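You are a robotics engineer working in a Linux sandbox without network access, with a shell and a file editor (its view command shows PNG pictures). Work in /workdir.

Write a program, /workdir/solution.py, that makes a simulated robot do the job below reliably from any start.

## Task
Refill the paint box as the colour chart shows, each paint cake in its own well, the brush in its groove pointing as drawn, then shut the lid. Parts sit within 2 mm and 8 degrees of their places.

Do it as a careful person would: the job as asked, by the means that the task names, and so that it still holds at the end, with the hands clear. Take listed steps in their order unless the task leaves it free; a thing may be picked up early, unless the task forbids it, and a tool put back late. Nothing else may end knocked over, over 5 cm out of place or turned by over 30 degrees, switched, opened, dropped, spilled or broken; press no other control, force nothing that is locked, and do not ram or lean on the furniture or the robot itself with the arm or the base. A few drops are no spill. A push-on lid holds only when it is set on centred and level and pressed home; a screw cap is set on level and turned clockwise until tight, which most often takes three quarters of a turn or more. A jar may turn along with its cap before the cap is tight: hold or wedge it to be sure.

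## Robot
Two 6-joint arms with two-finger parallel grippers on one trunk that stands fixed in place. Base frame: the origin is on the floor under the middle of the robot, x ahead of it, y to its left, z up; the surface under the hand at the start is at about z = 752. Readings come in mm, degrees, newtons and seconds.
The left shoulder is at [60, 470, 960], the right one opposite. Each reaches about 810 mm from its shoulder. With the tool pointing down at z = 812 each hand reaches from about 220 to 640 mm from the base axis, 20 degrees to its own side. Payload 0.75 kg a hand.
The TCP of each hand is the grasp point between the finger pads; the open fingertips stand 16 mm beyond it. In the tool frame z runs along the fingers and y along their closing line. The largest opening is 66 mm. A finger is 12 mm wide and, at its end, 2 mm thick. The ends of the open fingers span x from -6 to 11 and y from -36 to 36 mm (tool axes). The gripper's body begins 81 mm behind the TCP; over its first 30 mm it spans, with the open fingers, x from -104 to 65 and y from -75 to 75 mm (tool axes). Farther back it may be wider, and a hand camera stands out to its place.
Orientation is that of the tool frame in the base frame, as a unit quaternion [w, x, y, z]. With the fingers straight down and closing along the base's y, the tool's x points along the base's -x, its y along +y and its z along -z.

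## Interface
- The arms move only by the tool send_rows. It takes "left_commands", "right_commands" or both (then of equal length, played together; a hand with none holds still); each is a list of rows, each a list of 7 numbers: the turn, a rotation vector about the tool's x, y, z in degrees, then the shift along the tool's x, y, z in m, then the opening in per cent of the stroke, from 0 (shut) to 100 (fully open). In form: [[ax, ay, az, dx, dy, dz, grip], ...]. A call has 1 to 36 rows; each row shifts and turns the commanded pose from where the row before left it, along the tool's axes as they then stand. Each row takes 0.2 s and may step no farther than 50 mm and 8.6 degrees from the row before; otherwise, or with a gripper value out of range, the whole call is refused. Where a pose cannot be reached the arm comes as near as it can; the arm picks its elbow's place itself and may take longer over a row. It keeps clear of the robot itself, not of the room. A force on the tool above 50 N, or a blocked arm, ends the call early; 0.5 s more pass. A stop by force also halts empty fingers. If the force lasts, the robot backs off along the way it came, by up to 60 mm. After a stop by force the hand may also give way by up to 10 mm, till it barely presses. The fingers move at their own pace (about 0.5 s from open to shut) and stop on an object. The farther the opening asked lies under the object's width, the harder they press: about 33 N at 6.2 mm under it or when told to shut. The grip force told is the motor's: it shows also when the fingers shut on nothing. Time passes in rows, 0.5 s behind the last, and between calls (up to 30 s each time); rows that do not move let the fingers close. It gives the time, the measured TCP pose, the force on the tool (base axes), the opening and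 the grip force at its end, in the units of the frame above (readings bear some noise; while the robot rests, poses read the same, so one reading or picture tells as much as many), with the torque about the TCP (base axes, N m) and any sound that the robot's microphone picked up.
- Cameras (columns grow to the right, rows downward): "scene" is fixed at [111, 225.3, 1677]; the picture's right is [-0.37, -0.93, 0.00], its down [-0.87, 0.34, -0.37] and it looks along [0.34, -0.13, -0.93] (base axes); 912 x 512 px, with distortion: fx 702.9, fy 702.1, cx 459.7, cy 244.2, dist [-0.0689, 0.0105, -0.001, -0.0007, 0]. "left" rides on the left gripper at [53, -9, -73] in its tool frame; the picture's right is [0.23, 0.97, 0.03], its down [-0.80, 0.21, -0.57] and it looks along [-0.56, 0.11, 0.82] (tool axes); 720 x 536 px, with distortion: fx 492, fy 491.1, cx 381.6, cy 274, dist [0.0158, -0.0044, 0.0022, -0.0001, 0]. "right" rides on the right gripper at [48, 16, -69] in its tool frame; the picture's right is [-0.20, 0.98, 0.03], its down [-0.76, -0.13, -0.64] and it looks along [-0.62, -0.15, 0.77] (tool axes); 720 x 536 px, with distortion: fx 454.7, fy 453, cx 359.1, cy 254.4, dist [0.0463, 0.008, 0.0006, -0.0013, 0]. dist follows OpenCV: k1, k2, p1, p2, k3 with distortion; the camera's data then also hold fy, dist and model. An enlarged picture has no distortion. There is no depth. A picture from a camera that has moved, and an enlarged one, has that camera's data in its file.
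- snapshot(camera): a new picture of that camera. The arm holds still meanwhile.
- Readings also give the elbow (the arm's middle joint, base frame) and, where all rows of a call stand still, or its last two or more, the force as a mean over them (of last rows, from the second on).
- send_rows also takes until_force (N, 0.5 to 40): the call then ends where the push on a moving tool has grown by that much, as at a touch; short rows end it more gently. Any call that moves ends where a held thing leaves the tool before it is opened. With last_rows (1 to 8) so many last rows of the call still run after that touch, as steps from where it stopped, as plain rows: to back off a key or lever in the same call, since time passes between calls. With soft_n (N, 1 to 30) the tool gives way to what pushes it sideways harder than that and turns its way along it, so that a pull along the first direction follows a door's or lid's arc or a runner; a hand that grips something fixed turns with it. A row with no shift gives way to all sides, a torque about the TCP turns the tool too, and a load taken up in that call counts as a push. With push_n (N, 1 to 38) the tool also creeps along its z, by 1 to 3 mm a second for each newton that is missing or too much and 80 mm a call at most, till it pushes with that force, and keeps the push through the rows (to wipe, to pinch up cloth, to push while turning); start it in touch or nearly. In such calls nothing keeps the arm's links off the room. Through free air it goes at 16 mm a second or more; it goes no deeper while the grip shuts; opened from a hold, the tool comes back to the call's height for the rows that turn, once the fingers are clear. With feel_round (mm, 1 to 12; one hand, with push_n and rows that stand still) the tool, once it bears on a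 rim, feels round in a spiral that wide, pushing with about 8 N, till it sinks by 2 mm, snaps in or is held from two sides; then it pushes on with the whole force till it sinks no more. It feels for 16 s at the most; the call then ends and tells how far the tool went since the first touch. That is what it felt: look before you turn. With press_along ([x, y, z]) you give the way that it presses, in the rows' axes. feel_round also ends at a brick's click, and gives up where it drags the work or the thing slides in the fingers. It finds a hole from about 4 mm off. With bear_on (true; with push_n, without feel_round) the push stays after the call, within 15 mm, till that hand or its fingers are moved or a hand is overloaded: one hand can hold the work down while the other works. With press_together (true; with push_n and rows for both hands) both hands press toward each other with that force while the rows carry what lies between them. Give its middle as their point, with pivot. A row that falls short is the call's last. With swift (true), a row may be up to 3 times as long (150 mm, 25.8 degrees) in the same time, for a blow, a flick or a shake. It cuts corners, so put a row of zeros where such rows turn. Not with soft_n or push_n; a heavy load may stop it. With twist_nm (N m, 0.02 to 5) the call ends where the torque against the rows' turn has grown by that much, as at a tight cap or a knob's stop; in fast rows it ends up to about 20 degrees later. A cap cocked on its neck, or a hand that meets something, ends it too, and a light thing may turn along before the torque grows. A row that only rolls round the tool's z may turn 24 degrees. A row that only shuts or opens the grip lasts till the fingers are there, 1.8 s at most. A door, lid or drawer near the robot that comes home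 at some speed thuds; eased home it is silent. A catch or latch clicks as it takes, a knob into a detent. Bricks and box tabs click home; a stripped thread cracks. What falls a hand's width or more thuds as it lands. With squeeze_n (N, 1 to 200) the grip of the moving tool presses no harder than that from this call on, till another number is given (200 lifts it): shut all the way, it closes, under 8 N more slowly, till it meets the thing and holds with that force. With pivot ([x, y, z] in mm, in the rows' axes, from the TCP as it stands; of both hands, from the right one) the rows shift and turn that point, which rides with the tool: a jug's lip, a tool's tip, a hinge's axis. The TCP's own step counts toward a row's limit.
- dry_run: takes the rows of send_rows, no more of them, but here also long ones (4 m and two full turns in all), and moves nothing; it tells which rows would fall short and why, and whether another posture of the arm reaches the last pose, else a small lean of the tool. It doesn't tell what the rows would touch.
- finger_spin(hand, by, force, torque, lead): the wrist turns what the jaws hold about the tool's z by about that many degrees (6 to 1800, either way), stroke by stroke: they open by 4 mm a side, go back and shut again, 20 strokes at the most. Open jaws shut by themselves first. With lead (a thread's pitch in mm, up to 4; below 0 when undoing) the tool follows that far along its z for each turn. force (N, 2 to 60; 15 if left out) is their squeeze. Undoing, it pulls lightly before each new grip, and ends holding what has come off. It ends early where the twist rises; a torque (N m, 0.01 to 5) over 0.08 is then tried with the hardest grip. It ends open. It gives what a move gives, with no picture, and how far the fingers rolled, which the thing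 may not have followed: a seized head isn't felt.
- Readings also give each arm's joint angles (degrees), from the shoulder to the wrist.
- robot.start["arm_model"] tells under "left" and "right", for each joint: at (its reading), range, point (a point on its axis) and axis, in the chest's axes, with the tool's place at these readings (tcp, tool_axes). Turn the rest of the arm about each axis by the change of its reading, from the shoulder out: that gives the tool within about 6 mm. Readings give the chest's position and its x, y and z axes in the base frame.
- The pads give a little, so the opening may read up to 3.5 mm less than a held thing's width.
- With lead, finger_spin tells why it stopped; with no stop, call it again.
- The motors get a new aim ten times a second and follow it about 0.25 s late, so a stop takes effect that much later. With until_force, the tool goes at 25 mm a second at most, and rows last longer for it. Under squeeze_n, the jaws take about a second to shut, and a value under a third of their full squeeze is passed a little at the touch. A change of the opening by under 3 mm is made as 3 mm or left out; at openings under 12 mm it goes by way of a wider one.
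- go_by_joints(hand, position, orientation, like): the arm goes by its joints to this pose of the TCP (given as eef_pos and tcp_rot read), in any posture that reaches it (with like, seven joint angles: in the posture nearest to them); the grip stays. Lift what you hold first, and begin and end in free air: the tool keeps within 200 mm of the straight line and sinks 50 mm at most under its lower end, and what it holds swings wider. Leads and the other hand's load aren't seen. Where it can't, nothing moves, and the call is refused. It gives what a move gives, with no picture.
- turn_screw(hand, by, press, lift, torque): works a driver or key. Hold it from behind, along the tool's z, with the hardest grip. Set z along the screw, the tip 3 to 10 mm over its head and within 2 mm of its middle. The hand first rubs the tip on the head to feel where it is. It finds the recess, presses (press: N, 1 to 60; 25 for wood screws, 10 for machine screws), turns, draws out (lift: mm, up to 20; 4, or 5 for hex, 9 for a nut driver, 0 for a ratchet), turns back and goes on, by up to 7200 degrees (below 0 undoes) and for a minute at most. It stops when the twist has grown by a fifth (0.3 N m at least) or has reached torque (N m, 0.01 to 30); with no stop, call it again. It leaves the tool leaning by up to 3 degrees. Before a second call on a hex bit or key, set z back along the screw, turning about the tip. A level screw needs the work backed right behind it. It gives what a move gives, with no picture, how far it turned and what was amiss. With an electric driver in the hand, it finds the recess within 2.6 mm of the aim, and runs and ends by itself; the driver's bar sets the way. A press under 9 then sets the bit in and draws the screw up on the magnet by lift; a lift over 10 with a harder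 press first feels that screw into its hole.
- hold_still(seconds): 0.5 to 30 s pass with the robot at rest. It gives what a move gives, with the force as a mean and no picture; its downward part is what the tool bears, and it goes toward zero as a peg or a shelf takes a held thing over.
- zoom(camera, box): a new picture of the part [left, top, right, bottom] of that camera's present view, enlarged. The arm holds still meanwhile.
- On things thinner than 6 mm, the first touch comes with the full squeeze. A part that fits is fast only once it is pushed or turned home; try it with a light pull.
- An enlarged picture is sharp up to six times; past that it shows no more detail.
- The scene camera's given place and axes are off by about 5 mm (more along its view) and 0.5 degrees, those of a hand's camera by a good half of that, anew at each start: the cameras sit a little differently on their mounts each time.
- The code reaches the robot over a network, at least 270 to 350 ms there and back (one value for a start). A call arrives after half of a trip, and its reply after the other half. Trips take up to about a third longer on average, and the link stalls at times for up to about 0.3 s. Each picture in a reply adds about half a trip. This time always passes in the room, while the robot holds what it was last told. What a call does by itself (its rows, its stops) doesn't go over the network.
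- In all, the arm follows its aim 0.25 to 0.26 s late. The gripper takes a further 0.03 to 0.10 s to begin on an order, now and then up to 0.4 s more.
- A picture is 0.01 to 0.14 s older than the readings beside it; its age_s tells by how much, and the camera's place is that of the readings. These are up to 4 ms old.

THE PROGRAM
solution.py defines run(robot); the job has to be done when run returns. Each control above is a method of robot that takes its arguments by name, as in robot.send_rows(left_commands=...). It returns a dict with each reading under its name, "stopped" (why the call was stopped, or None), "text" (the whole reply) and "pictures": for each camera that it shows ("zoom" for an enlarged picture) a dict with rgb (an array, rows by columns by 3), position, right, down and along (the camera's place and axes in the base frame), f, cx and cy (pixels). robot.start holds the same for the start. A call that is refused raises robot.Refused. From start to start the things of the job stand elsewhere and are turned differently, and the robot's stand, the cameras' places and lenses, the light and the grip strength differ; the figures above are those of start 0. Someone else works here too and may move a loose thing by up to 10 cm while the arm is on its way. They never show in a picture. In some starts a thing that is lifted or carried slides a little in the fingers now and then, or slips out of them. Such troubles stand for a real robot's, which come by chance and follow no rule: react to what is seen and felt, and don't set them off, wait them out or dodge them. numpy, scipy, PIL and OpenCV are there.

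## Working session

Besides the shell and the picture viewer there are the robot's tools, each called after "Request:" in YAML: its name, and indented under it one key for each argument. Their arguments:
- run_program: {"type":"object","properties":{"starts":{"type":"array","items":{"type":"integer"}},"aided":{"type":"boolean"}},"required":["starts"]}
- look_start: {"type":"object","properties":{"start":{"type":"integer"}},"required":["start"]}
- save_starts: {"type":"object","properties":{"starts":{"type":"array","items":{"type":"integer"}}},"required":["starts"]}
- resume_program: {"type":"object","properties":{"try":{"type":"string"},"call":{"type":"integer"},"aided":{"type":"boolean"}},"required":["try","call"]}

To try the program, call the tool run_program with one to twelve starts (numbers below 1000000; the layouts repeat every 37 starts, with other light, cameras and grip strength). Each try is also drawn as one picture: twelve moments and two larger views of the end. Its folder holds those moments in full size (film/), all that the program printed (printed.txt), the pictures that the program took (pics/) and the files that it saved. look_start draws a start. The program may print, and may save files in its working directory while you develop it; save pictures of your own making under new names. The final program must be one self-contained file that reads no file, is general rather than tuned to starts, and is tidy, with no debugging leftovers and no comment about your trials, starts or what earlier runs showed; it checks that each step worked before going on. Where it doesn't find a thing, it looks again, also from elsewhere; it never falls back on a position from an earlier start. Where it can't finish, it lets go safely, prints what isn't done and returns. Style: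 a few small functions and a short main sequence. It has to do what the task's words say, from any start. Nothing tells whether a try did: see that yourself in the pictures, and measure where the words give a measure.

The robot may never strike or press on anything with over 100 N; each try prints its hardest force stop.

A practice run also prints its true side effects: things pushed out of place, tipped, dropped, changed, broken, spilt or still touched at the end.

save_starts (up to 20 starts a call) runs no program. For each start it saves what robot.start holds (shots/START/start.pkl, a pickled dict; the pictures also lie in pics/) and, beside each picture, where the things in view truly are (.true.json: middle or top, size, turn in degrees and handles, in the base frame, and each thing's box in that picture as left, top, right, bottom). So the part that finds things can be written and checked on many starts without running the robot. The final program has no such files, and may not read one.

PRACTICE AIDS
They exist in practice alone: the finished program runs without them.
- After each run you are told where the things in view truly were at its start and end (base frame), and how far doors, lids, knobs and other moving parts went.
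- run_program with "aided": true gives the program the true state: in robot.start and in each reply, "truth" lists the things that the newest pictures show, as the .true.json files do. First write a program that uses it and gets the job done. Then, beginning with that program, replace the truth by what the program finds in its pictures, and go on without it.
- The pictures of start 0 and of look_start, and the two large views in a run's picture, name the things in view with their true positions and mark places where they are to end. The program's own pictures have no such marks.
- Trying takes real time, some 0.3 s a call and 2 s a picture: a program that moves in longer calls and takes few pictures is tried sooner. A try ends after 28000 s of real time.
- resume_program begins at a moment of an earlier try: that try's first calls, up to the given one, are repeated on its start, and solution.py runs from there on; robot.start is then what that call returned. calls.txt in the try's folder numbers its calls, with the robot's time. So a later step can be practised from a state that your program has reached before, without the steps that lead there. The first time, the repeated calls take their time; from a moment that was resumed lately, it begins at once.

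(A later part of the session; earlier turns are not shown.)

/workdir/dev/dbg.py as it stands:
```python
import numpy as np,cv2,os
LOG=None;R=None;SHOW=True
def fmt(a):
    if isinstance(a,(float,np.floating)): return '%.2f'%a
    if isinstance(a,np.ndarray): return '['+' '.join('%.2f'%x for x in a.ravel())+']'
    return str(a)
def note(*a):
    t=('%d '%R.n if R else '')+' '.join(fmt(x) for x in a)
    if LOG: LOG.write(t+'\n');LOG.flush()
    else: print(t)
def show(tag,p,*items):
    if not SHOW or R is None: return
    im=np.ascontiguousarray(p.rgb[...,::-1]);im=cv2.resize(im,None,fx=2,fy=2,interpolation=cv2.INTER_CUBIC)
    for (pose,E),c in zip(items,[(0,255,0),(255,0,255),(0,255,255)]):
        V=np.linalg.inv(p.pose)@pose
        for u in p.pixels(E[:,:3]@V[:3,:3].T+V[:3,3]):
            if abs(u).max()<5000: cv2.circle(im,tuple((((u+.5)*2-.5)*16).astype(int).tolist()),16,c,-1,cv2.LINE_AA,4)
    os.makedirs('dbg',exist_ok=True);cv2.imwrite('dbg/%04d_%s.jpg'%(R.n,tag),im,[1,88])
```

Request:
run_program:
  starts: [0,7,29,3,5,8]
  aided: true

```text
start 0: the program ran to its end; ended at 1465 s after 773 calls; force stops 0; side effects: none; picture: runs/021_start0/film.png
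truly, at the start (base frame, mm): watercolour paint box middle [426.0, 161.0, 760.0], turned 90.0 degrees; light green paint cake middle [401.0, -178.0, 755.0], turned 24.0 degrees; white paint cake middle [497.0, -190.0, 755.0], turned 103.0 degrees; dark green paint cake middle [459.0, 47.0, 755.0], turned 137.0 degrees; yellow paint cake middle [505.0, -104.0, 755.0], turned -171.0 degrees; ochre paint cake middle [440.0, -68.0, 755.0], turned -35.0 degrees; scarlet paint cake middle [468.0, -31.0, 755.0], turned -170.0 degrees; light brown paint cake middle [560.0, -160.0, 755.0], turned -20.0 degrees; crimson paint cake middle [469.0, -147.0, 755.0], turned -115.0 degrees; dark brown paint cake middle [397.0, 37.0, 755.0], turned 93.0 degrees; bright blue paint cake middle [425.0, -25.0, 755.0], turned 43.0 degrees; black paint cake middle [394.0, -83.0, 755.0], turned 33.0 degrees; dark blue paint cake middle [560.0, -97.0, 755.0], turned 78.0 degrees; pocket paintbrush middle [435.0, 306.0, 754.0], turned 12.0 degrees; paint box lid middle [499.0, 161.0, 805.0], turned to 122.0 degrees (shut 0.0, open 122.0); colour chart middle [643.0, 163.0, 887.0], turned -88.0 degrees
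truly, at the end (base frame, mm): watercolour paint box middle [430.0, 174.0, 760.0], turned 91.0 degrees; light green paint cake middle [417.0, 223.0, 762.0], turned -89.0 degrees; white paint cake middle [449.0, 224.0, 762.0], turned 91.0 degrees; dark green paint cake middle [459.0, 47.0, 755.0], turned 137.0 degrees; yellow paint cake middle [505.0, -104.0, 755.0], turned -171.0 degrees; ochre paint cake middle [418.0, 184.0, 762.0], turned 90.0 degrees; scarlet paint cake middle [449.0, 185.0, 762.0], turned -88.0 degrees; light brown paint cake middle [560.0, -160.0, 755.0], turned -20.0 degrees; crimson paint cake middle [449.0, 164.0, 762.0], turned 91.0 degrees; dark brown paint cake middle [418.0, 144.0, 762.0], turned 90.0 degrees; bright blue paint cake middle [425.0, -25.0, 755.0], turned 43.0 degrees; black paint cake middle [419.0, 125.0, 762.0], turned 91.0 degrees; dark blue paint cake middle [560.0, -97.0, 755.0], turned 78.0 degrees; pocket paintbrush middle [396.0, 175.0, 765.0], turned 90.0 degrees; paint box lid middle [427.0, 174.0, 773.0], turned to -0.0 degrees (shut 0.0, open 122.0); colour chart middle [643.0, 163.0, 887.0], turned -88.0 degrees
truly, parts that move: paint box lid turns from 0 (shut) to 122 (open) degrees: 122 at the start, -0 to 122 on the way, -0 at the end
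84 paint cake 8 the fingers did not get down beside paint cake 8
109 paint cake 8 the fingers did not get down beside paint cake 8
121 paint cake 11 paint cake 11 is not where it was
143 paint cake 5 the fingers did not get down beside paint cake 5
168 paint cake 5 the fingers did not get down beside paint cake 5
270 paint cake 12 paint cake 12 is not where it was
317 paint cake 2 the fingers did not get down beside paint cake 2
340 paint cake 2 the fingers did not get down beside paint cake 2
352 paint cake 6 paint cake 6 is not where it was
363 paint cake 6 paint cake 6 is not where it was
476 paint cake 7 the fingers did not get down beside paint cake 7
528 paint cake 10 the fingers did not get down beside paint cake 10
551 paint cake 10 the fingers did not get down beside paint cake 10
651 paint cake 1 paint cake 1 could not be lined up
716 paint cake 1 the fingers did not get down beside paint cake 1
1559.2673573493958

start 7: the program ran to its end; ended at 254 s after 108 calls; force stops 0; side effects: cake blue is still touched; picture: runs/021_start7/film.png
truly, at the start (base frame, mm): watercolour paint box middle [305.0, 38.0, 763.0], turned 81.0 degrees; light green paint cake middle [270.0, -204.0, 758.0], turned 171.0 degrees; white paint cake middle [349.0, -255.0, 758.0], turned 62.0 degrees; dark green paint cake middle [299.0, -289.0, 758.0], turned -117.0 degrees; yellow paint cake middle [201.0, -247.0, 758.0], turned 115.0 degrees; ochre paint cake middle [229.0, -157.0, 758.0], turned 166.0 degrees; scarlet paint cake middle [232.0, -92.0, 758.0], turned -170.0 degrees; light brown paint cake middle [323.0, -71.0, 758.0], turned 17.0 degrees; crimson paint cake middle [302.0, -229.0, 758.0], turned -24.0 degrees; dark brown paint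 cake middle [338.0, -146.0, 758.0], turned -162.0 degrees; bright blue paint cake middle [276.0, -70.0, 758.0], turned 170.0 degrees; black paint cake middle [287.0, -126.0, 758.0], turned 177.0 degrees; dark blue paint cake middle [349.0, -209.0, 758.0], turned -115.0 degrees; pocket paintbrush middle [376.0, 319.0, 757.0], turned 105.0 degrees; paint box lid middle [380.0, 26.0, 811.0], turned to 122.0 degrees (shut 0.0, open 122.0); colour chart middle [512.0, 27.0, 890.0], turned -98.0 degrees
truly, at the end (base frame, mm): watercolour paint box middle [305.0, 38.0, 763.0], turned 81.0 degrees; light green paint cake middle [270.0, -204.0, 758.0], turned 171.0 degrees; yellow paint cake middle [201.0, -247.0, 758.0], turned 115.0 degrees; ochre paint cake middle [229.0, -157.0, 758.0], turned 166.0 degrees; scarlet paint cake middle [232.0, -92.0, 758.0], turned -170.0 degrees; light brown paint cake middle [323.0, -71.0, 758.0], turned 17.0 degrees; crimson paint cake middle [302.0, -229.0, 758.0], turned -24.0 degrees; dark brown paint cake middle [338.0, -146.0, 758.0], turned -162.0 degrees; bright blue paint cake middle [320.0, 3.0, 886.0], turned 82.0 degrees; black paint cake middle [287.0, -126.0, 758.0], turned 177.0 degrees; dark blue paint cake middle [349.0, -209.0, 758.0], turned -115.0 degrees; pocket paintbrush middle [376.0, 319.0, 757.0], turned 105.0 degrees; paint box lid middle [380.0, 26.0, 811.0], turned to 122.0 degrees (shut 0.0, open 122.0); colour chart middle [512.0, 27.0, 890.0], turned -98.0 degrees; bauble card middle [559.0, 425.0, 755.0], turned -108.0 degrees; plain gift card middle [610.0, 548.0, 755.0], turned -103.0 degrees
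truly, parts that move: paint box lid turns from 0 (shut) to 122 (open) degrees: 122 at the start, 122 to 122 on the way, 122 at the end
71 paint cake 10 paint cake 10 is not where it was
84 paint cake 10 paint cake 10 is not where it was
107 paint cake 5 the paint box has moved

start 29: the program ran to its end; ended at 1496 s after 706 calls; force stops 0; side effects: none; picture: runs/021_start29/film.png
truly, at the start (base frame, mm): watercolour paint box middle [426.0, 271.0, 752.0], turned -168.0 degrees; light green paint cake middle [487.0, 59.0, 747.0], turned 93.0 degrees; white paint cake middle [534.0, 164.0, 747.0], turned 29.0 degrees; dark green paint cake middle [504.0, 138.0, 747.0], turned 34.0 degrees; yellow paint cake middle [526.0, -69.0, 747.0], turned 178.0 degrees; ochre paint cake middle [520.0, 21.0, 747.0], turned 110.0 degrees; scarlet paint cake middle [399.0, 84.0, 747.0], turned -180.0 degrees; light brown paint cake middle [539.0, 75.0, 747.0], turned 81.0 degrees; crimson paint cake middle [576.0, 14.0, 747.0], turned 167.0 degrees; dark brown paint cake middle [442.0, 76.0, 747.0], turned -175.0 degrees; bright blue paint cake middle [460.0, -36.0, 747.0], turned 177.0 degrees; black paint cake middle [608.0, -17.0, 747.0], turned 95.0 degrees; dark blue paint cake middle [463.0, 126.0, 747.0], turned 49.0 degrees; pocket paintbrush middle [408.0, 416.0, 746.0], turned -117.0 degrees; paint box lid middle [411.0, 344.0, 799.0], turned to 122.0 degrees (shut 0.0, open 122.0); colour chart middle [631.0, 320.0, 879.0], turned -79.0 degrees
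truly, at the end (base frame, mm): watercolour paint box middle [425.0, 280.0, 752.0], turned -168.0 degrees; light green paint cake middle [377.0, 256.0, 755.0], turned -166.0 degrees; white paint cake middle [371.0, 290.0, 755.0], turned -168.0 degrees; dark green paint cake middle [398.0, 261.0, 755.0], turned -169.0 degrees; yellow paint cake middle [409.0, 1.0, 747.0], turned -180.0 degrees; scarlet paint cake middle [410.0, 298.0, 755.0], turned -169.0 degrees; dark brown paint cake middle [442.0, 76.0, 747.0], turned -175.0 degrees; bright blue paint cake middle [451.0, 305.0, 755.0], turned 12.0 degrees; black paint cake middle [608.0, -17.0, 747.0], turned 95.0 degrees; dark blue paint cake middle [471.0, 311.0, 755.0], turned -168.0 degrees; pocket paintbrush middle [408.0, 416.0, 746.0], turned -117.0 degrees; paint box lid middle [425.0, 277.0, 766.0], turned to -0.0 degrees (shut 0.0, open 122.0); colour chart middle [631.0, 320.0, 879.0], turned -79.0 degrees; felt pen middle [637.0, 571.0, 751.0], turned -81.0 degrees; felt pen cap middle [684.0, 577.0, 751.0], turned -81.0 degrees; sponge middle [745.0, -74.0, 761.0]
truly, parts that move: paint box lid turns from 0 (shut) to 122 (open) degrees: 122 at the start, -0 to 122 on the way, -0 at the end
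222 paint cake 11 the fingers did not get down beside paint cake 11
245 paint cake 11 the fingers did not get down beside paint cake 11
304 paint cake 10 the fingers did not get down beside paint cake 10
453 paint cake 9 the fingers did not get down beside paint cake 9
476 paint cake 9 the fingers did not get down beside paint cake 9
488 paint cake 4 paint cake 4 is not where it was
499 paint cake 4 paint cake 4 is not where it was
543 paint cake 12 paint cake 12 is not where it was
574 paint cake 12 paint cake 12 is not where it was
615 paint cake 2 the fingers did not get down beside paint cake 2
659 paint cake 2 the fingers did not get down beside paint cake 2
665 the brush the brush is not where it was
676 the brush the brush is not where it was
1485.8041899204254

start 3: the program ran to its end; ended at 1114 s after 576 calls; force stops 0; side effects: none; picture: runs/021_start3/film.png
truly, at the start (base frame, mm): watercolour paint box middle [366.0, 128.0, 753.0], turned 79.0 degrees; light green paint cake middle [321.0, -223.0, 748.0], turned -162.0 degrees; white paint cake middle [447.0, -246.0, 748.0], turned 102.0 degrees; dark green paint cake middle [269.0, -158.0, 748.0], turned 60.0 degrees; yellow paint cake middle [459.0, -179.0, 748.0], turned 153.0 degrees; ochre paint cake middle [392.0, -92.0, 748.0], turned -75.0 degrees; scarlet paint cake middle [346.0, -20.0, 748.0], turned -161.0 degrees; light brown paint cake middle [318.0, -158.0, 748.0], turned 134.0 degrees; crimson paint cake middle [404.0, -127.0, 748.0], turned -106.0 degrees; dark brown paint cake middle [309.0, -111.0, 748.0], turned -163.0 degrees; bright blue paint cake middle [362.0, -244.0, 748.0], turned -114.0 degrees; black paint cake middle [368.0, -141.0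, 748.0], turned 40.0 degrees; dark blue paint cake middle [347.0, -67.0, 748.0], turned 13.0 degrees; pocket paintbrush middle [431.0, 295.0, 746.0], turned -20.0 degrees; paint box lid middle [438.0, 114.0, 799.0], turned to 122.0 degrees (shut 0.0, open 122.0); colour chart middle [554.0, 61.0, 879.0], turned -95.0 degrees
truly, at the end (base frame, mm): watercolour paint box middle [366.0, 116.0, 753.0], turned 81.0 degrees; light green paint cake middle [361.0, 168.0, 755.0], turned 81.0 degrees; white paint cake middle [447.0, -246.0, 748.0], turned 102.0 degrees; dark green paint cake middle [358.0, 148.0, 755.0], turned -99.0 degrees; ochre paint cake middle [355.0, 129.0, 755.0], turned 81.0 degrees; scarlet paint cake middle [387.0, 124.0, 755.0], turned -99.0 degrees; light brown paint cake middle [352.0, 108.0, 755.0], turned 81.0 degrees; crimson paint cake middle [384.0, 103.0, 755.0], turned 80.0 degrees; dark brown paint cake middle [309.0, -111.0, 748.0], turned -163.0 degrees; bright blue paint cake middle [380.0, 84.0, 755.0], turned 81.0 degrees; black paint cake middle [345.0, 66.0, 757.0], turned -9.0 degrees; dark blue paint cake middle [347.0, -67.0, 748.0], turned 13.0 degrees; pocket paintbrush middle [431.0, 295.0, 746.0], turned -20.0 degrees; paint box lid middle [364.0, 117.0, 766.0], turned to -0.0 degrees (shut 0.0, open 122.0); colour chart middle [554.0, 61.0, 879.0], turned -95.0 degrees; rinsing bowl middle [509.0, -526.0, 773.0], turned -66.0 degrees
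truly, parts that move: paint box lid turns from 0 (shut) to 122 (open) degrees: 122 at the start, -0 to 122 on the way, -0 at the end
72 paint cake 3 paint cake 3 is not where it was
118 paint cake 6 paint cake 6 is not where it was
132 paint cake 6 paint cake 6 is not where it was
196 paint cake 11 paint cake 11 is not where it was
209 paint cake 11 paint cake 11 is not where it was
249 paint cake 4 the fingers did not get down beside paint cake 4
409 paint cake 2 paint cake 2 cannot be reached
510 paint cake 1 paint cake 1 is not where it was
522 paint cake 1 paint cake 1 is not where it was
534 the brush the brush is not where it was
545 the brush the brush is not where it was
1222.779950618744

start 5: the program ran to its end; ended at 1340 s after 722 calls; force stops 0; side effects: none; picture: runs/021_start5/film.png
truly, at the start (base frame, mm): watercolour paint box middle [533.0, 167.0, 760.0], turned 91.0 degrees; light green paint cake middle [518.0, -117.0, 755.0], turned 135.0 degrees; white paint cake middle [398.0, -106.0, 755.0], turned -171.0 degrees; dark green paint cake middle [483.0, -51.0, 755.0], turned 26.0 degrees; yellow paint cake middle [389.0, -185.0, 755.0], turned -41.0 degrees; ochre paint cake middle [509.0, -239.0, 755.0], turned -18.0 degrees; scarlet paint cake middle [432.0, -94.0, 755.0], turned 156.0 degrees; light brown paint cake middle [551.0, -55.0, 755.0], turned -153.0 degrees; crimson paint cake middle [541.0, -163.0, 755.0], turned 126.0 degrees; dark brown paint cake middle [470.0, -202.0, 755.0], turned 12.0 degrees; bright blue paint cake middle [420.0, -26.0, 755.0], turned -56.0 degrees; black paint cake middle [428.0, 39.0, 755.0], turned 64.0 degrees; dark blue paint cake middle [461.0, -156.0, 755.0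], turned -19.0 degrees; pocket paintbrush middle [527.0, 341.0, 754.0], turned 24.0 degrees; paint box lid middle [610.0, 169.0, 808.0], turned to 122.0 degrees (shut 0.0, open 122.0); colour chart middle [715.0, 71.0, 886.0], turned -105.0 degrees
truly, at the end (base frame, mm): watercolour paint box middle [543.0, 167.0, 760.0], turned 92.0 degrees; light green paint cake middle [518.0, -117.0, 755.0], turned 135.0 degrees; white paint cake middle [398.0, -106.0, 755.0], turned -171.0 degrees; dark green paint cake middle [483.0, -51.0, 755.0], turned 26.0 degrees; yellow paint cake middle [561.0, 199.0, 762.0], turned -87.0 degrees; ochre paint cake middle [530.0, 176.0, 765.0], turned -2.0 degrees; scarlet paint cake middle [563.0, 178.0, 762.0], turned 92.0 degrees; light brown paint cake middle [530.0, 157.0, 762.0], turned 92.0 degrees; crimson paint cake middle [563.0, 158.0, 762.0], turned -90.0 degrees; dark brown paint cake middle [470.0, -202.0, 755.0], turned 12.0 degrees; bright blue paint cake middle [563.0, 137.0, 762.0], turned -88.0 degrees; black paint cake middle [531.0, 114.0, 762.0], turned 92.0 degrees; dark blue paint cake middle [565.0, 117.0, 765.0], turned 178.0 degrees; pocket paintbrush middle [512.0, 174.0, 769.0], turned 95.0 degrees; paint box lid middle [540.0, 167.0, 774.0], turned to 0.1 degrees (shut 0.0, open 122.0); colour chart middle [715.0, 71.0, 886.0], turned -105.0 degrees
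truly, parts that move: paint box lid turns from 0 (shut) to 122 (open) degrees: 122 at the start, 0.1 to 122 on the way, 0.1 at the end
160 paint cake 8 paint cake 8 is not where it was
174 paint cake 8 paint cake 8 is not where it was
220 paint cake 5 the fingers did not get down beside paint cake 5
338 paint cake 7 the fingers did not get down beside paint cake 7
361 paint cake 7 the fingers did not get down beside paint cake 7
374 paint cake 1 paint cake 1 is not where it was
387 paint cake 1 paint cake 1 is not where it was
511 paint cake 11 paint cake 11 cannot be reached
587 paint cake 2 paint cake 2 could not be lined up
664 paint cake 2 paint cake 2 is not where it was
1400.023618221283

start 8: the program crashed; ended at 1030 s after 539 calls; force stops 1, the hardest at 50 N; side effects: colour chart is still touched; paint box hangs over the edge; picture: runs/021_start8/film.png
truly, at the start (base frame, mm): watercolour paint box middle [442.0, 174.0, 753.0], turned -67.0 degrees; light green paint cake middle [388.0, -167.0, 747.0], turned 1.0 degrees; white paint cake middle [333.0, -107.0, 747.0], turned -168.0 degrees; dark green paint cake middle [401.0, -105.0, 747.0], turned -13.0 degrees; yellow paint cake middle [326.0, 9.0, 747.0], turned -11.0 degrees; ochre paint cake middle [483.0, -41.0, 747.0], turned 164.0 degrees; scarlet paint cake middle [434.0, -154.0, 747.0], turned -11.0 degrees; light brown paint cake middle [361.0, -9.0, 747.0], turned -162.0 degrees; crimson paint cake middle [448.0, 55.0, 747.0], turned 166.0 degrees; dark brown paint cake middle [389.0, -62.0, 747.0], turned -106.0 degrees; bright blue paint cake middle [323.0, -49.0, 747.0], turned 61.0 degrees; black paint cake middle [479.0, -147.0, 747.0], turned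 -60.0 degrees; dark blue paint cake middle [449.0, -77.0, 747.0], turned -73.0 degrees; pocket paintbrush middle [500.0, 284.0, 746.0], turned -30.0 degrees; paint box lid middle [372.0, 145.0, 800.0], turned to 122.0 degrees (shut 0.0, open 122.0); colour chart middle [624.0, 133.0, 879.0], turned -98.0 degrees
truly, at the end (base frame, mm): watercolour paint box middle [357.0, 136.0, 753.0], turned -67.0 degrees; white paint cake middle [359.0, 81.0, 755.0], turned 113.0 degrees; dark green paint cake middle [382.0, 113.0, 755.0], turned -67.0 degrees; yellow paint cake middle [351.0, 100.0, 755.0], turned 113.0 degrees; ochre paint cake middle [374.0, 132.0, 755.0], turned 113.0 degrees; scarlet paint cake middle [343.0, 120.0, 755.0], turned -67.0 degrees; light brown paint cake middle [362.0, -9.0, 747.0], turned -162.0 degrees; crimson paint cake middle [435.0, 50.0, 747.0], turned -166.0 degrees; dark brown paint cake middle [366.0, 151.0, 755.0], turned 112.0 degrees; black paint cake middle [350.0, 190.0, 755.0], turned -67.0 degrees; dark blue paint cake middle [319.0, 177.0, 755.0], turned 112.0 degrees; pocket paintbrush middle [403.0, 261.0, 746.0], turned -68.0 degrees; colour chart middle [608.0, 79.0, 881.0], turned -50.0 degrees; felt pen middle [712.0, 368.0, 751.0], turned -100.0 degrees; paint box lid middle [287.0, 107.0, 800.0], turned to 122.0 degrees (shut 0.0, open 122.0); felt pen cap middle [758.0, 359.0, 751.0], turned -100.0 degrees
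truly, parts that move: paint box lid turns from 0 (shut) to 122 (open) degrees: 122 at the start, 122 to 122 on the way, 122 at the end
66 paint cake 4 paint cake 4 is not where it was
79 paint cake 4 paint cake 4 is not where it was
102 paint cake 10 the fingers did not get down beside paint cake 10
293 paint cake 5 the fingers did not get down beside paint cake 5
318 paint cake 5 the fingers did not get down beside paint cake 5
354 paint cake 8 paint cake 8 is not where it was
531 paint cake 11 paint cake 11 is not where it was
Traceback (most recent call last):
  File "solution.py", line 13, in run
    tries.update(lost);search(sc,lost);continue
                       ~~~~~~^^^^^^^^^
  File "/workdir/src/look.py", line 168, in search
    find_parts(scene, missing, pictures)
    ~~~~~~~~~~^^^^^^^^^^^^^^^^^^^^^^^^^^
  File "/workdir/src/look.py", line 145, in find_parts
    picture = close_up(scene, place, pictures)
  File "/workdir/src/look.py", line 130, in close_up
    travel(scene, arm, pose)
    ~~~~~~^^^^^^^^^^^^^^^^^^
  File "/workdir/src/plan.py", line 50, in travel
    arm.move(*over, goal, speed=speed)
    ~~~~~~~~^^^^^^^^^^^^^^^^^^^^^^^^^^
  File "/workdir/src/base.py", line 243, in move
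    self.drive([q for a, b in zip(stops, stops[1:]) for q in self.leg(a, b, speed)])
    ~~~~~~~~~~^^^^^^^^^^^^^^^^^^^^^^^^^^^^^^^^^^^^^^^^^^^^^^^^^^^^^^^^^^^^^^^^^^^^^^
  File "/workdir/src/base.py", line 232, in drive
    if self.send(steps, openings or [self.opening] * len(steps), **options):
       ~~~~~~~~~^^^^^^^^^^^^^^^^^^^^^^^^^^^^^^^^^^^^^^^^^^^^^^^^^^^^^^^^^^^
  File "/workdir/src/base.py", line 202, in send
    raise Trouble(f"the {self.side} arm was stopped: {self.reply['stopped']}")
base.Trouble: the left arm was stopped: stopped in row 9 (left hand): the force on the tool passed its limit at 50 N (the readings are from after the stop); the commanded pose is now the measured one
```

```bash
cd /workdir; ls; wc -l src/*.py dev/*.py; cat solution.py; cat src/base.py
```

```text
ba0.pkl
dev
mont.py
obs.pkl
pics
runs
shots
solution.py
src
start0
t1.py
t10.py
t11.py
t11b.py
t12.py
t13.py
t14.py
t15.py
t16.py
t17.py
t18.py
t19.py
t2.py
t20.py
t21.py
t22.py
t23.py
t24.py
t25.py
t25b.py
t26.py
t27.py
t3.py
t4.py
t5.py
t6.py
t7.py
t8.py
t9.py
tab.py
v
  380 src/base.py
  153 src/job.py
  168 src/look.py
  191 src/plan.py
  320 src/see.py
   39 dev/boxfit.py
   22 dev/cam.py
    8 dev/crop.py
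   18 dev/dbg.py
   20 dev/h.py
   56 dev/kin.py
    9 dev/plot.py
   55 dev/rec.py
   33 dev/run.py
   57 dev/vis.py
   34 dev/vis2.py
 1563 total
import sys;sys.path[:0]=['/workdir/src','/workdir/dev']
from run import *
def run(robot):
    R=begin(robot);t0=time.time();sc=Scene(R);survey(sc)
    find_parts(sc,sc.parts[12:],sc.pictures);find_parts(sc,sc.parts[:12],sc.pictures);R.hold_still(seconds=.5);save(sc,'found')
    tries=collections.Counter()
    for group in (sc.parts[:12],sc.parts[12:]):
      while True:
        todo=[p for p in group if not p.done and tries[p]<4]
        if not todo: break
        lost=[p for p in todo if p.pose is None]
        if lost:
            tries.update(lost);search(sc,lost);continue
        part=min(todo,key=lambda p:norm((p.pose-sc.box)[:3,3]));tries[part]+=1
        try:
            carry(sc,part)
            if part.done: note('RESULT',part.name,seated(R,sc,sc.parts.index(part)))
        except Trouble as e:
            note('TROUBLE',part.name,e);print(R.n,part.name,str(e)[:150]);arm=sc.busy;show('trouble',arm.look())
            if 'reached' in str(e): tries[part]=9;continue
            if 'box has' in str(e): return
            part.last_seen=arm.pose[:3,3];part.pose=None;arm.load=np.zeros((0,3));arm.grip(45);arm.move(raised(arm,arm.pose,30))
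    oblique(sc);R.hold_still(seconds=.5);save(sc,'full')
    try: shut_lid(sc)
    except Trouble as e: print(e)
    print(time.time()-t0)
import collections
import copy
import functools
import itertools

import cv2
import numpy as np
from numpy import radians as rad
from numpy.linalg import inv, norm
from scipy.ndimage import gaussian_filter1d
from scipy.optimize import linear_sum_assignment
from scipy.spatial.transform import Rotation

# ---------------------------------------------------------------- geometry

X, Y, Z = np.eye(3)
from dbg import note, show


def shift(x=0.0, y=0.0, z=0.0):
    pose = np.eye(4)
    pose[:3, 3] = x, y, z
    return pose


def turn(vector):
    pose = np.eye(4)
    pose[:3, :3] = cv2.Rodrigues(np.asarray(vector, float))[0]
    return pose


def motion(vector):
    """The pose for a rotation vector followed by three shifts."""
    return shift(*vector[3:6]) @ turn(vector[:3])


def rotation_of(pose):
    return Rotation.from_matrix(pose[:3, :3]).as_rotvec()


def error_of(pose):
    """Three shifts and three turns in degrees."""
    return np.r_[pose[:3, 3], np.degrees(rotation_of(pose))]


def heading(pose):
    return np.arctan2(pose[1, 0], pose[0, 0])


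def levelled(pose):
    return shift(*pose[:3, 3]) @ turn(Z * heading(pose))


def apply(pose, points):
    return np.asarray(points) @ pose[:3, :3].T + pose[:3, 3]


def unit(vectors):
    return vectors / (norm(vectors, axis=-1, keepdims=True) + 1e-12)


def wrap(angle, period=2 * np.pi):
    return (angle + period / 2) % period - period / 2


def grid(*axes):
    return np.array(list(itertools.product(*axes)), float)


def rectangle(x, y, width, height, z=0.0):
    """Four sides, anticlockwise."""
    corners = [(x + i * width / 2, y + j * height / 2, z) for i, j in ((-1, -1), (1, -1), (1, 1), (-1, 1))]
    return list(zip(corners, corners[1:] + corners[:1]))


def edges_of(segments, spacing, trim):
    """Rows of a point and a direction, spread along line segments."""
    rows = []
    for a, b in np.array(segments, float):
        length, way = norm(b - a), unit(b - a)
        count = max(2, int((length - 2 * trim) / spacing) + 1)
        rows += [np.r_[a + way * t, way] for t in np.linspace(trim, length - trim, count)]
    return np.array(rows)


class Block:
    """A cuboid between two corners given in the frame of a pose."""

    def __init__(self, pose, low, high):
        self.corners = apply(pose, grid(*zip(low, high)))
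        self.to_middle, self.half = shift(*-np.add(low, high) / 2) @ inv(pose), np.subtract(high, low) / 2

    def distances(self, points):
        beyond = abs(apply(self.to_middle, points)) - self.half
        return norm(np.maximum(beyond, 0), axis=-1) + np.minimum(beyond.max(-1), 0)


def clearance(blocks, points):
    return min([block.distances(points).min() for block in blocks], default=np.inf)


def robust_fit(misses, x, spread, widths):
    """Gauss-Newton steps that discount misses beyond each width in turn; x is expected within its spread of 0."""
    for width in widths:
        miss = misses(x)
        slopes = np.stack([(misses(x + step) - miss) / 1e-4 for step in np.eye(len(x)) * 1e-4], 1)
        weighted = slopes.T / (4 * (width**2 + miss**2))
        x = x - np.linalg.solve(weighted @ slopes + np.diag(1 / spread**2), weighted @ miss + x / spread**2)
    return x


# ---------------------------------------------------------------- the robot

UPPER_ARM, FOREARM, HAND, ELBOW_BEND = 305.85, 300.0, 199.75, rad(11.227)
SAG, FRICTION = rad([0, 0.70, 0.55, 0, 0.08, 0]), rad([0.33, 0.47, 0.50, 0.04, 0.05, 0.30])
OPEN = 66.0
PLATFORM = Block(np.eye(4), (-400, -700, 700), (176, 700, 842))
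FINGERTIP = np.array([2.8, 0.0, 16.0])
# Cross sections of a finger: z, then the limits in x and in y (y from the finger's inner tip).
FINGER = [(16, (-2.1, 7.74), (-0.08, 1.96)), (-20, (-15.0, 15.0), (3.5, 17.7)), (-50, (-25.5, 25), (6, 29))]


class Trouble(Exception):
    """A step did not work out."""


def finger_sections(opening, side):
    return [(grid(xs, ys, [z]) + Y * opening / 2) * [1, side, 1] for z, xs, ys in FINGER]


class Arm:
    """One arm. Its poses are true ones: the readings corrected by the calibrated joint offsets."""

    def __init__(self, robot, side):
        self.robot, self.side = robot, side
        self.sign = 1 if side == "left" else -1
        self.shoulder = np.array([60.0, 470.0 * self.sign, 959.95])
        self.offset = np.zeros(6)
        self.trim = np.zeros((3, 6))
        self.opening = OPEN
        self.aim = None
        self.floor = 0.0
        self.white = np.full(3, 170.0)
        self.load = np.zeros((0, 3))
        self.read(robot.start)
        self.given_mount = inv(self.forward(self.joints)) @ camera_pose(robot.start["pictures"][side])
        self.mount = self.given_mount

    def forward(self, q):
        swing = turn(Z * q[0])
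        elbow = self.shoulder + (swing @ turn(Y * (q[1] + ELBOW_BEND)))[:3, 2] * UPPER_ARM
        wrist = shift(*elbow) @ swing @ turn(Y * (q[1] + q[2])) @ shift(z=FOREARM)
        return wrist @ turn(Z * q[3]) @ turn(Y * q[4]) @ turn(Z * q[5]) @ shift(z=HAND)

    def reach(self, pose):
        return apply(pose, -Z * HAND) - self.shoulder

    def solve(self, pose):
        w = self.reach(pose)
        bend = np.arccos(np.clip((w @ w - UPPER_ARM**2 - FOREARM**2) / (2 * UPPER_ARM * FOREARM), -1, 1))
        lift = np.arctan2(norm(w[:2]), w[2]) - np.arctan2(FOREARM * np.sin(bend), UPPER_ARM + FOREARM * np.cos(bend))
        swing = np.arctan2(w[1], w[0])
        r = (turn(Z * swing) @ turn(Y * (lift + bend))).T @ pose
        return np.array([swing, lift - ELBOW_BEND, bend + ELBOW_BEND, np.arctan2(r[1, 2], r[0, 2]),
                         np.arccos(np.clip(r[2, 2], -1, 1)), np.arctan2(r[2, 1], -r[2, 0])])

    def read(self, reply):
        self.reply = reply
        mirror = np.array([-self.sign, 1, 1, -self.sign, 1, -self.sign])
        self.joints = rad(np.delete(reply[self.side + "_joint angles"], 2)) * mirror
        self.width = float(reply[self.side + "_grip_width"])

    @property
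    def pose(self):
        return self.forward(self.joints + self.offset)

    def lead(self, q, way):
        """How far the aim must lead joints that move this way (-1, 0 or 1 each), against sag and friction."""
        elbow_load = np.sin(q[1] + q[2])
        load = np.array([1, np.sin(q[1] + ELBOW_BEND) + elbow_load, elbow_load, 1, 1, 1])
        return (FRICTION * way - SAG) * load + self.trim[way + 1, range(6)]

    def anchor(self):
        """Give the arm an absolute aim, from which rows can be counted."""
        aim = self.forward(self.joints + self.lead(self.joints, np.zeros(6, int)))
        quaternion = np.roll(Rotation.from_matrix(aim[:3, :3]).as_quat(), 1)
        self.read(self.robot.go_by_joints(hand=self.side, position=aim[:3, 3].tolist(), orientation=quaternion.tolist(),
                                          like=[float(a) for a in self.reply[self.side + "_joint angles"]]))
        self.aim = aim

    def send(self, steps, openings, **options):
        """Play rows; returns whether they ended at the touch that the options ask for."""
        rows = [np.r_[np.degrees(rotation_of(step)), step[:3, 3] / 1000, np.clip(opening / OPEN * 100, 0, 100)].tolist()
                for step, opening in zip(steps, openings)]
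        self.opening = openings[-1]
        for first in range(0, len(rows), 36):
            self.read(self.robot.send_rows(**{self.side + "_commands": rows[first:first + 36]}, **options))
            if self.reply["stopped"]:
                self.aim = None
                if "until_force" in options:
                    return True
                raise Trouble(f"the {self.side} arm was stopped: {self.reply['stopped']}")
        return False

    def between(self, a, b, part):
        """Joints on the straight way between two poses; the wrist rolls evenly and within its range."""
        roll = self.solve(a)[5] * (1 - part) + self.solve(b)[5] * part
        pose = a * (1 - part) + b * part
        pose[:3, 2] = unit(pose[:3, 2])
        return np.r_[self.solve(pose)[:5], roll]

    def leg(self, a, b, speed):
        """Joints for each row from pose a to pose b, slowing down at the end."""
        parts = np.linspace(0, 1, 9)
        poses = [self.forward(self.between(a, b, part)) for part in parts]
        steps = [inv(p) @ q for p, q in zip(poses, poses[1:])]
        rows = np.cumsum([0] + [max(norm(s[:3, 3]) / 38, norm(rotation_of(s)) / rad(6.3)) / speed for s in steps])
        to_go = np.r_[0, 0.04, 0.15, 0.4, np.arange(1, rows[-1])]
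        return [self.between(a, b, np.interp(rows[-1] - d, rows, parts)) for d in to_go[::-1] if d <= rows[-1]]

    def drive(self, path, openings=None, **options):
        """Follow true joint angles, aiming ahead of them by the sag and the friction."""
        if self.aim is None:
            self.anchor()
        path = np.array(path) - self.offset
        last, way, steps = self.joints, np.zeros(6, int), []
        for q in path:
            moved = abs(q - last) > rad(0.04)
            way, last = np.where(moved, np.sign(q - last), way).astype(int), np.where(moved, q, last)
            steps.append(inv(self.aim) @ self.forward(q + self.lead(q, way)))
            self.aim = self.aim @ steps[-1]
        if self.send(steps, openings or [self.opening] * len(steps), **options):
            return True
        if abs(path[-1] - self.joints).max() > rad(0.9):
            note("   re-anchor", np.degrees(path[-1] - self.joints))
            self.aim = None
        else:
            self.trim[way + 1, range(6)] += 0.12 * abs(way) * np.clip(path[-1] - self.joints, -rad(0.3), rad(0.3))
        return False

    def move(self, *poses, speed=1.0):
        stops = [self.pose, *poses]
        self.drive([q for a, b in zip(stops, stops[1:]) for q in self.leg(a, b, speed)])

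    def touch(self, pose, force=8):
        """Come slowly down on a pose and on past it until something bears against the hand; returns whether it did."""
        above = self.pose[2, 3] - pose[2, 3]
        heights = np.r_[np.arange(above, 7, -2.5), np.arange(min(above, 6), -10 - force, -1.3)]
        return self.drive([self.solve(shift(z=height) @ pose) for height in heights[:36]], until_force=force)

    def grip(self, opening, **options):
        self.send([np.eye(4)] * 2, [opening] * 2, **options)

    def look(self):
        return Picture(self, self.robot.snapshot(camera=self.side)["pictures"][self.side])


# ---------------------------------------------------------------- pictures

def camera_pose(data):
    axes = Rotation.from_matrix(np.c_[data["right"], data["down"], data["along"]])
    return motion(np.r_[axes.as_rotvec(), data["position"]])


def smooth(image, sigma):
    """Gaussian blur that passes over hidden (NaN) pixels and keeps them hidden."""
    seen = np.isfinite(image).astype(np.float32)
    return cv2.GaussianBlur(np.nan_to_num(image), (0, 0), sigma) / (cv2.GaussianBlur(seen, (0, 0), sigma) + 1e-6) + 0 * image


class Picture:
    """An undistorted hand camera picture. What the fingers hide reads as NaN."""

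    def __init__(self, arm, data):
        self.arm, self.width = arm, arm.width
        self.joints = arm.solve(camera_pose(data) @ inv(arm.given_mount))
        self.f = data["f"]
        self.lens = np.array([[data["f"], 0, data["cx"]], [0, data.get("fy", data["f"]), data["cy"]], [0, 0, 1.0]])
        maps = cv2.initUndistortRectifyMap(self.lens, np.array(data.get("dist", np.zeros(5)), float), None, self.lens,
                                           data["rgb"].shape[1::-1], cv2.CV_32FC1)
        self.rgb = cv2.remap(data["rgb"], *maps, cv2.INTER_CUBIC, borderMode=cv2.BORDER_REPLICATE)
        self.hide_fingers()
        if len(arm.load):
            self.hide(apply(inv(arm.mount), arm.load))

    @property
    def tool(self):
        return self.arm.forward(self.joints + self.arm.offset)

    @property
    def pose(self):
        return self.tool @ self.arm.mount

    def pixels(self, points):
        """Where points of the camera's frame lie in the picture."""
        return (points / np.maximum(points[..., 2:], 1e-3)) @ self.lens[:2].T

    def hide(self, points, margin=5):
        hull = cv2.convexHull(np.clip(self.pixels(points), -9999, 9999).round().astype(np.int32))
        cv2.fillConvexPoly(self.hidden, hull, 1)
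        cv2.polylines(self.hidden, [hull], True, 1, margin)
        self.cache = {}

    def hide_fingers(self):
        self.hidden = np.zeros(self.rgb.shape[:2], np.uint8)
        for side in (1, -1):
            sections = apply(inv(self.arm.mount), finger_sections(self.width, side))
            for pair in zip(sections, sections[1:]):
                self.hide(np.vstack(pair))

    def image(self, blur):
        if blur not in self.cache:
            self.cache[blur] = cv2.GaussianBlur(self.rgb.astype(np.float32), (0, 0), blur)
            self.cache[blur][self.hidden > 0] = np.nan
        return self.cache[blur]

    def at(self, pixels, blur=0.7):
        where = np.clip(pixels, -9, 9999).astype(np.float32).reshape(-1, pixels.shape[-2], 2)
        colours = cv2.remap(self.image(blur), where, None, cv2.INTER_LINEAR, borderValue=(np.nan,) * 3)
        return colours.reshape(*pixels.shape[:-1], 3)

    def colours(self, pose, points, blur=1.5):
        return self.at(self.pixels(apply(inv(self.pose) @ pose, points)), blur)

    def flat(self, plane, size, step):
        """The x-y plane of a pose seen square on, with its origin in the middle."""
        w, h = int(size[0] / step), int(size[1] / step)
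        to_camera = (inv(self.pose) @ plane)[:3, [0, 1, 3]] @ [[step, 0, step * (1 - w) / 2], [0, step, step * (1 - h) / 2], [0, 0, 1]]
        flat = cv2.warpPerspective(self.image(0.7 if step < 2 else 1.5), self.lens @ to_camera, (w, h),
                                   flags=cv2.INTER_LINEAR | cv2.WARP_INVERSE_MAP, borderValue=(np.nan,) * 3)
        flat[np.add.outer(np.arange(h) * to_camera[2, 1], np.arange(w) * to_camera[2, 0]) + to_camera[2, 2] < 20] = np.nan
        return flat

    def find_edges(self, view, edges, reach, signed):
        """Search across each model edge for the steepest step (from dark on its left to light, if signed)."""
        points = apply(view, edges[:, :3])
        start = self.pixels(points)
        across = unit(self.pixels(apply(view, edges[:, :3] + 0.1 * edges[:, 3:])) - start)[:, ::-1] * [-1, 1]
        span = np.maximum(reach * self.f / np.maximum(points[:, 2], 20), 2.5)
        offsets = np.linspace(-1, 1, 31) * span[:, None]
        profile = self.at(start[:, None] + across[:, None] * offsets[..., None], 0.7 if np.median(span) < 12 else 1.5)
        slope = np.gradient(profile, axis=1) / (span[:, None, None] / 15)
        slope = slope.mean(2) if signed else np.sqrt((slope**2).mean(2))
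        seen = np.isfinite(slope).all(1)
        slope = gaussian_filter1d(np.nan_to_num(slope), np.clip(8 / np.median(span), 0.6, 3), axis=1)
        peak = slope.argmax(1)
        found = seen & (peak > 0) & (peak < 30) & (slope.max(1) > 2)
        rows, peak = np.arange(len(peak)), np.clip(peak, 1, 29)
        a, b, c = slope[rows, peak - 1], slope[rows, peak], slope[rows, peak + 1]
        offset = offsets[rows, peak] + span / 15 * np.clip((a - c) / (2 * (a - 2 * b + c) - 1e-9), -1, 1)
        return start + across * offset[:, None], across, seen, found

    def slide(self, pose, edges, moves, gap=0.5):
        """Of small moves (rows of a rotation vector and shifts), the one that lays the edges on the most colour steps."""
        view = inv(self.pose) @ pose
        start = self.pixels(apply(view, edges[:, :3]))
        across = unit(self.pixels(apply(view, edges[:, :3] + 0.1 * edges[:, 3:])) - start)[:, ::-1] * [-1, 1]
        across *= max(1, gap * self.f / max(view[2, 3], 20))
        points = edges[:, :3] @ Rotation.from_rotvec(-moves[:, :3]).as_matrix() + moves[:, None, 3:]
        pixels = self.pixels(apply(view, points))
        steps = norm(self.at(pixels + across) - self.at(pixels - across), axis=2)
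        return pose @ motion(moves[np.nan_to_num(steps / (steps + 15), nan=0.4).sum(1).argmax()])

    def fit(self, pose, edges, reaches, freedom=(10, 10, 10, 50, 50, 50), signed=True, tolerance=0.7):
        """Fit a model's edges to the picture; freedom is how far it may turn (degrees) and shift.

        Returns the pose and the shares of the edges that match and that are in view but do not.
        """
        view, change = inv(self.pose) @ pose, np.zeros(6)
        spread = np.r_[rad(freedom[:3]), freedom[3:]]
        scale = self.f / max(np.median(apply(view, edges[:, :3])[:, 2]), 20)
        for reach in reaches:
            pixels, across, seen, found = self.find_edges(view @ motion(change), edges, reach, signed)

            def misses(change):
                return ((self.pixels(apply(view @ motion(change), edges[found, :3])) - pixels[found]) * across[found]).sum(1)

            change = robust_fit(misses, change, spread, np.maximum(0.35, reach * scale * np.array([0.3, 0.2, 0.15, 0.1, 0.1])))
        matched = (abs(misses(change)) < tolerance).sum() / len(edges)
        return pose @ motion(change), matched, seen.mean() - matched
```

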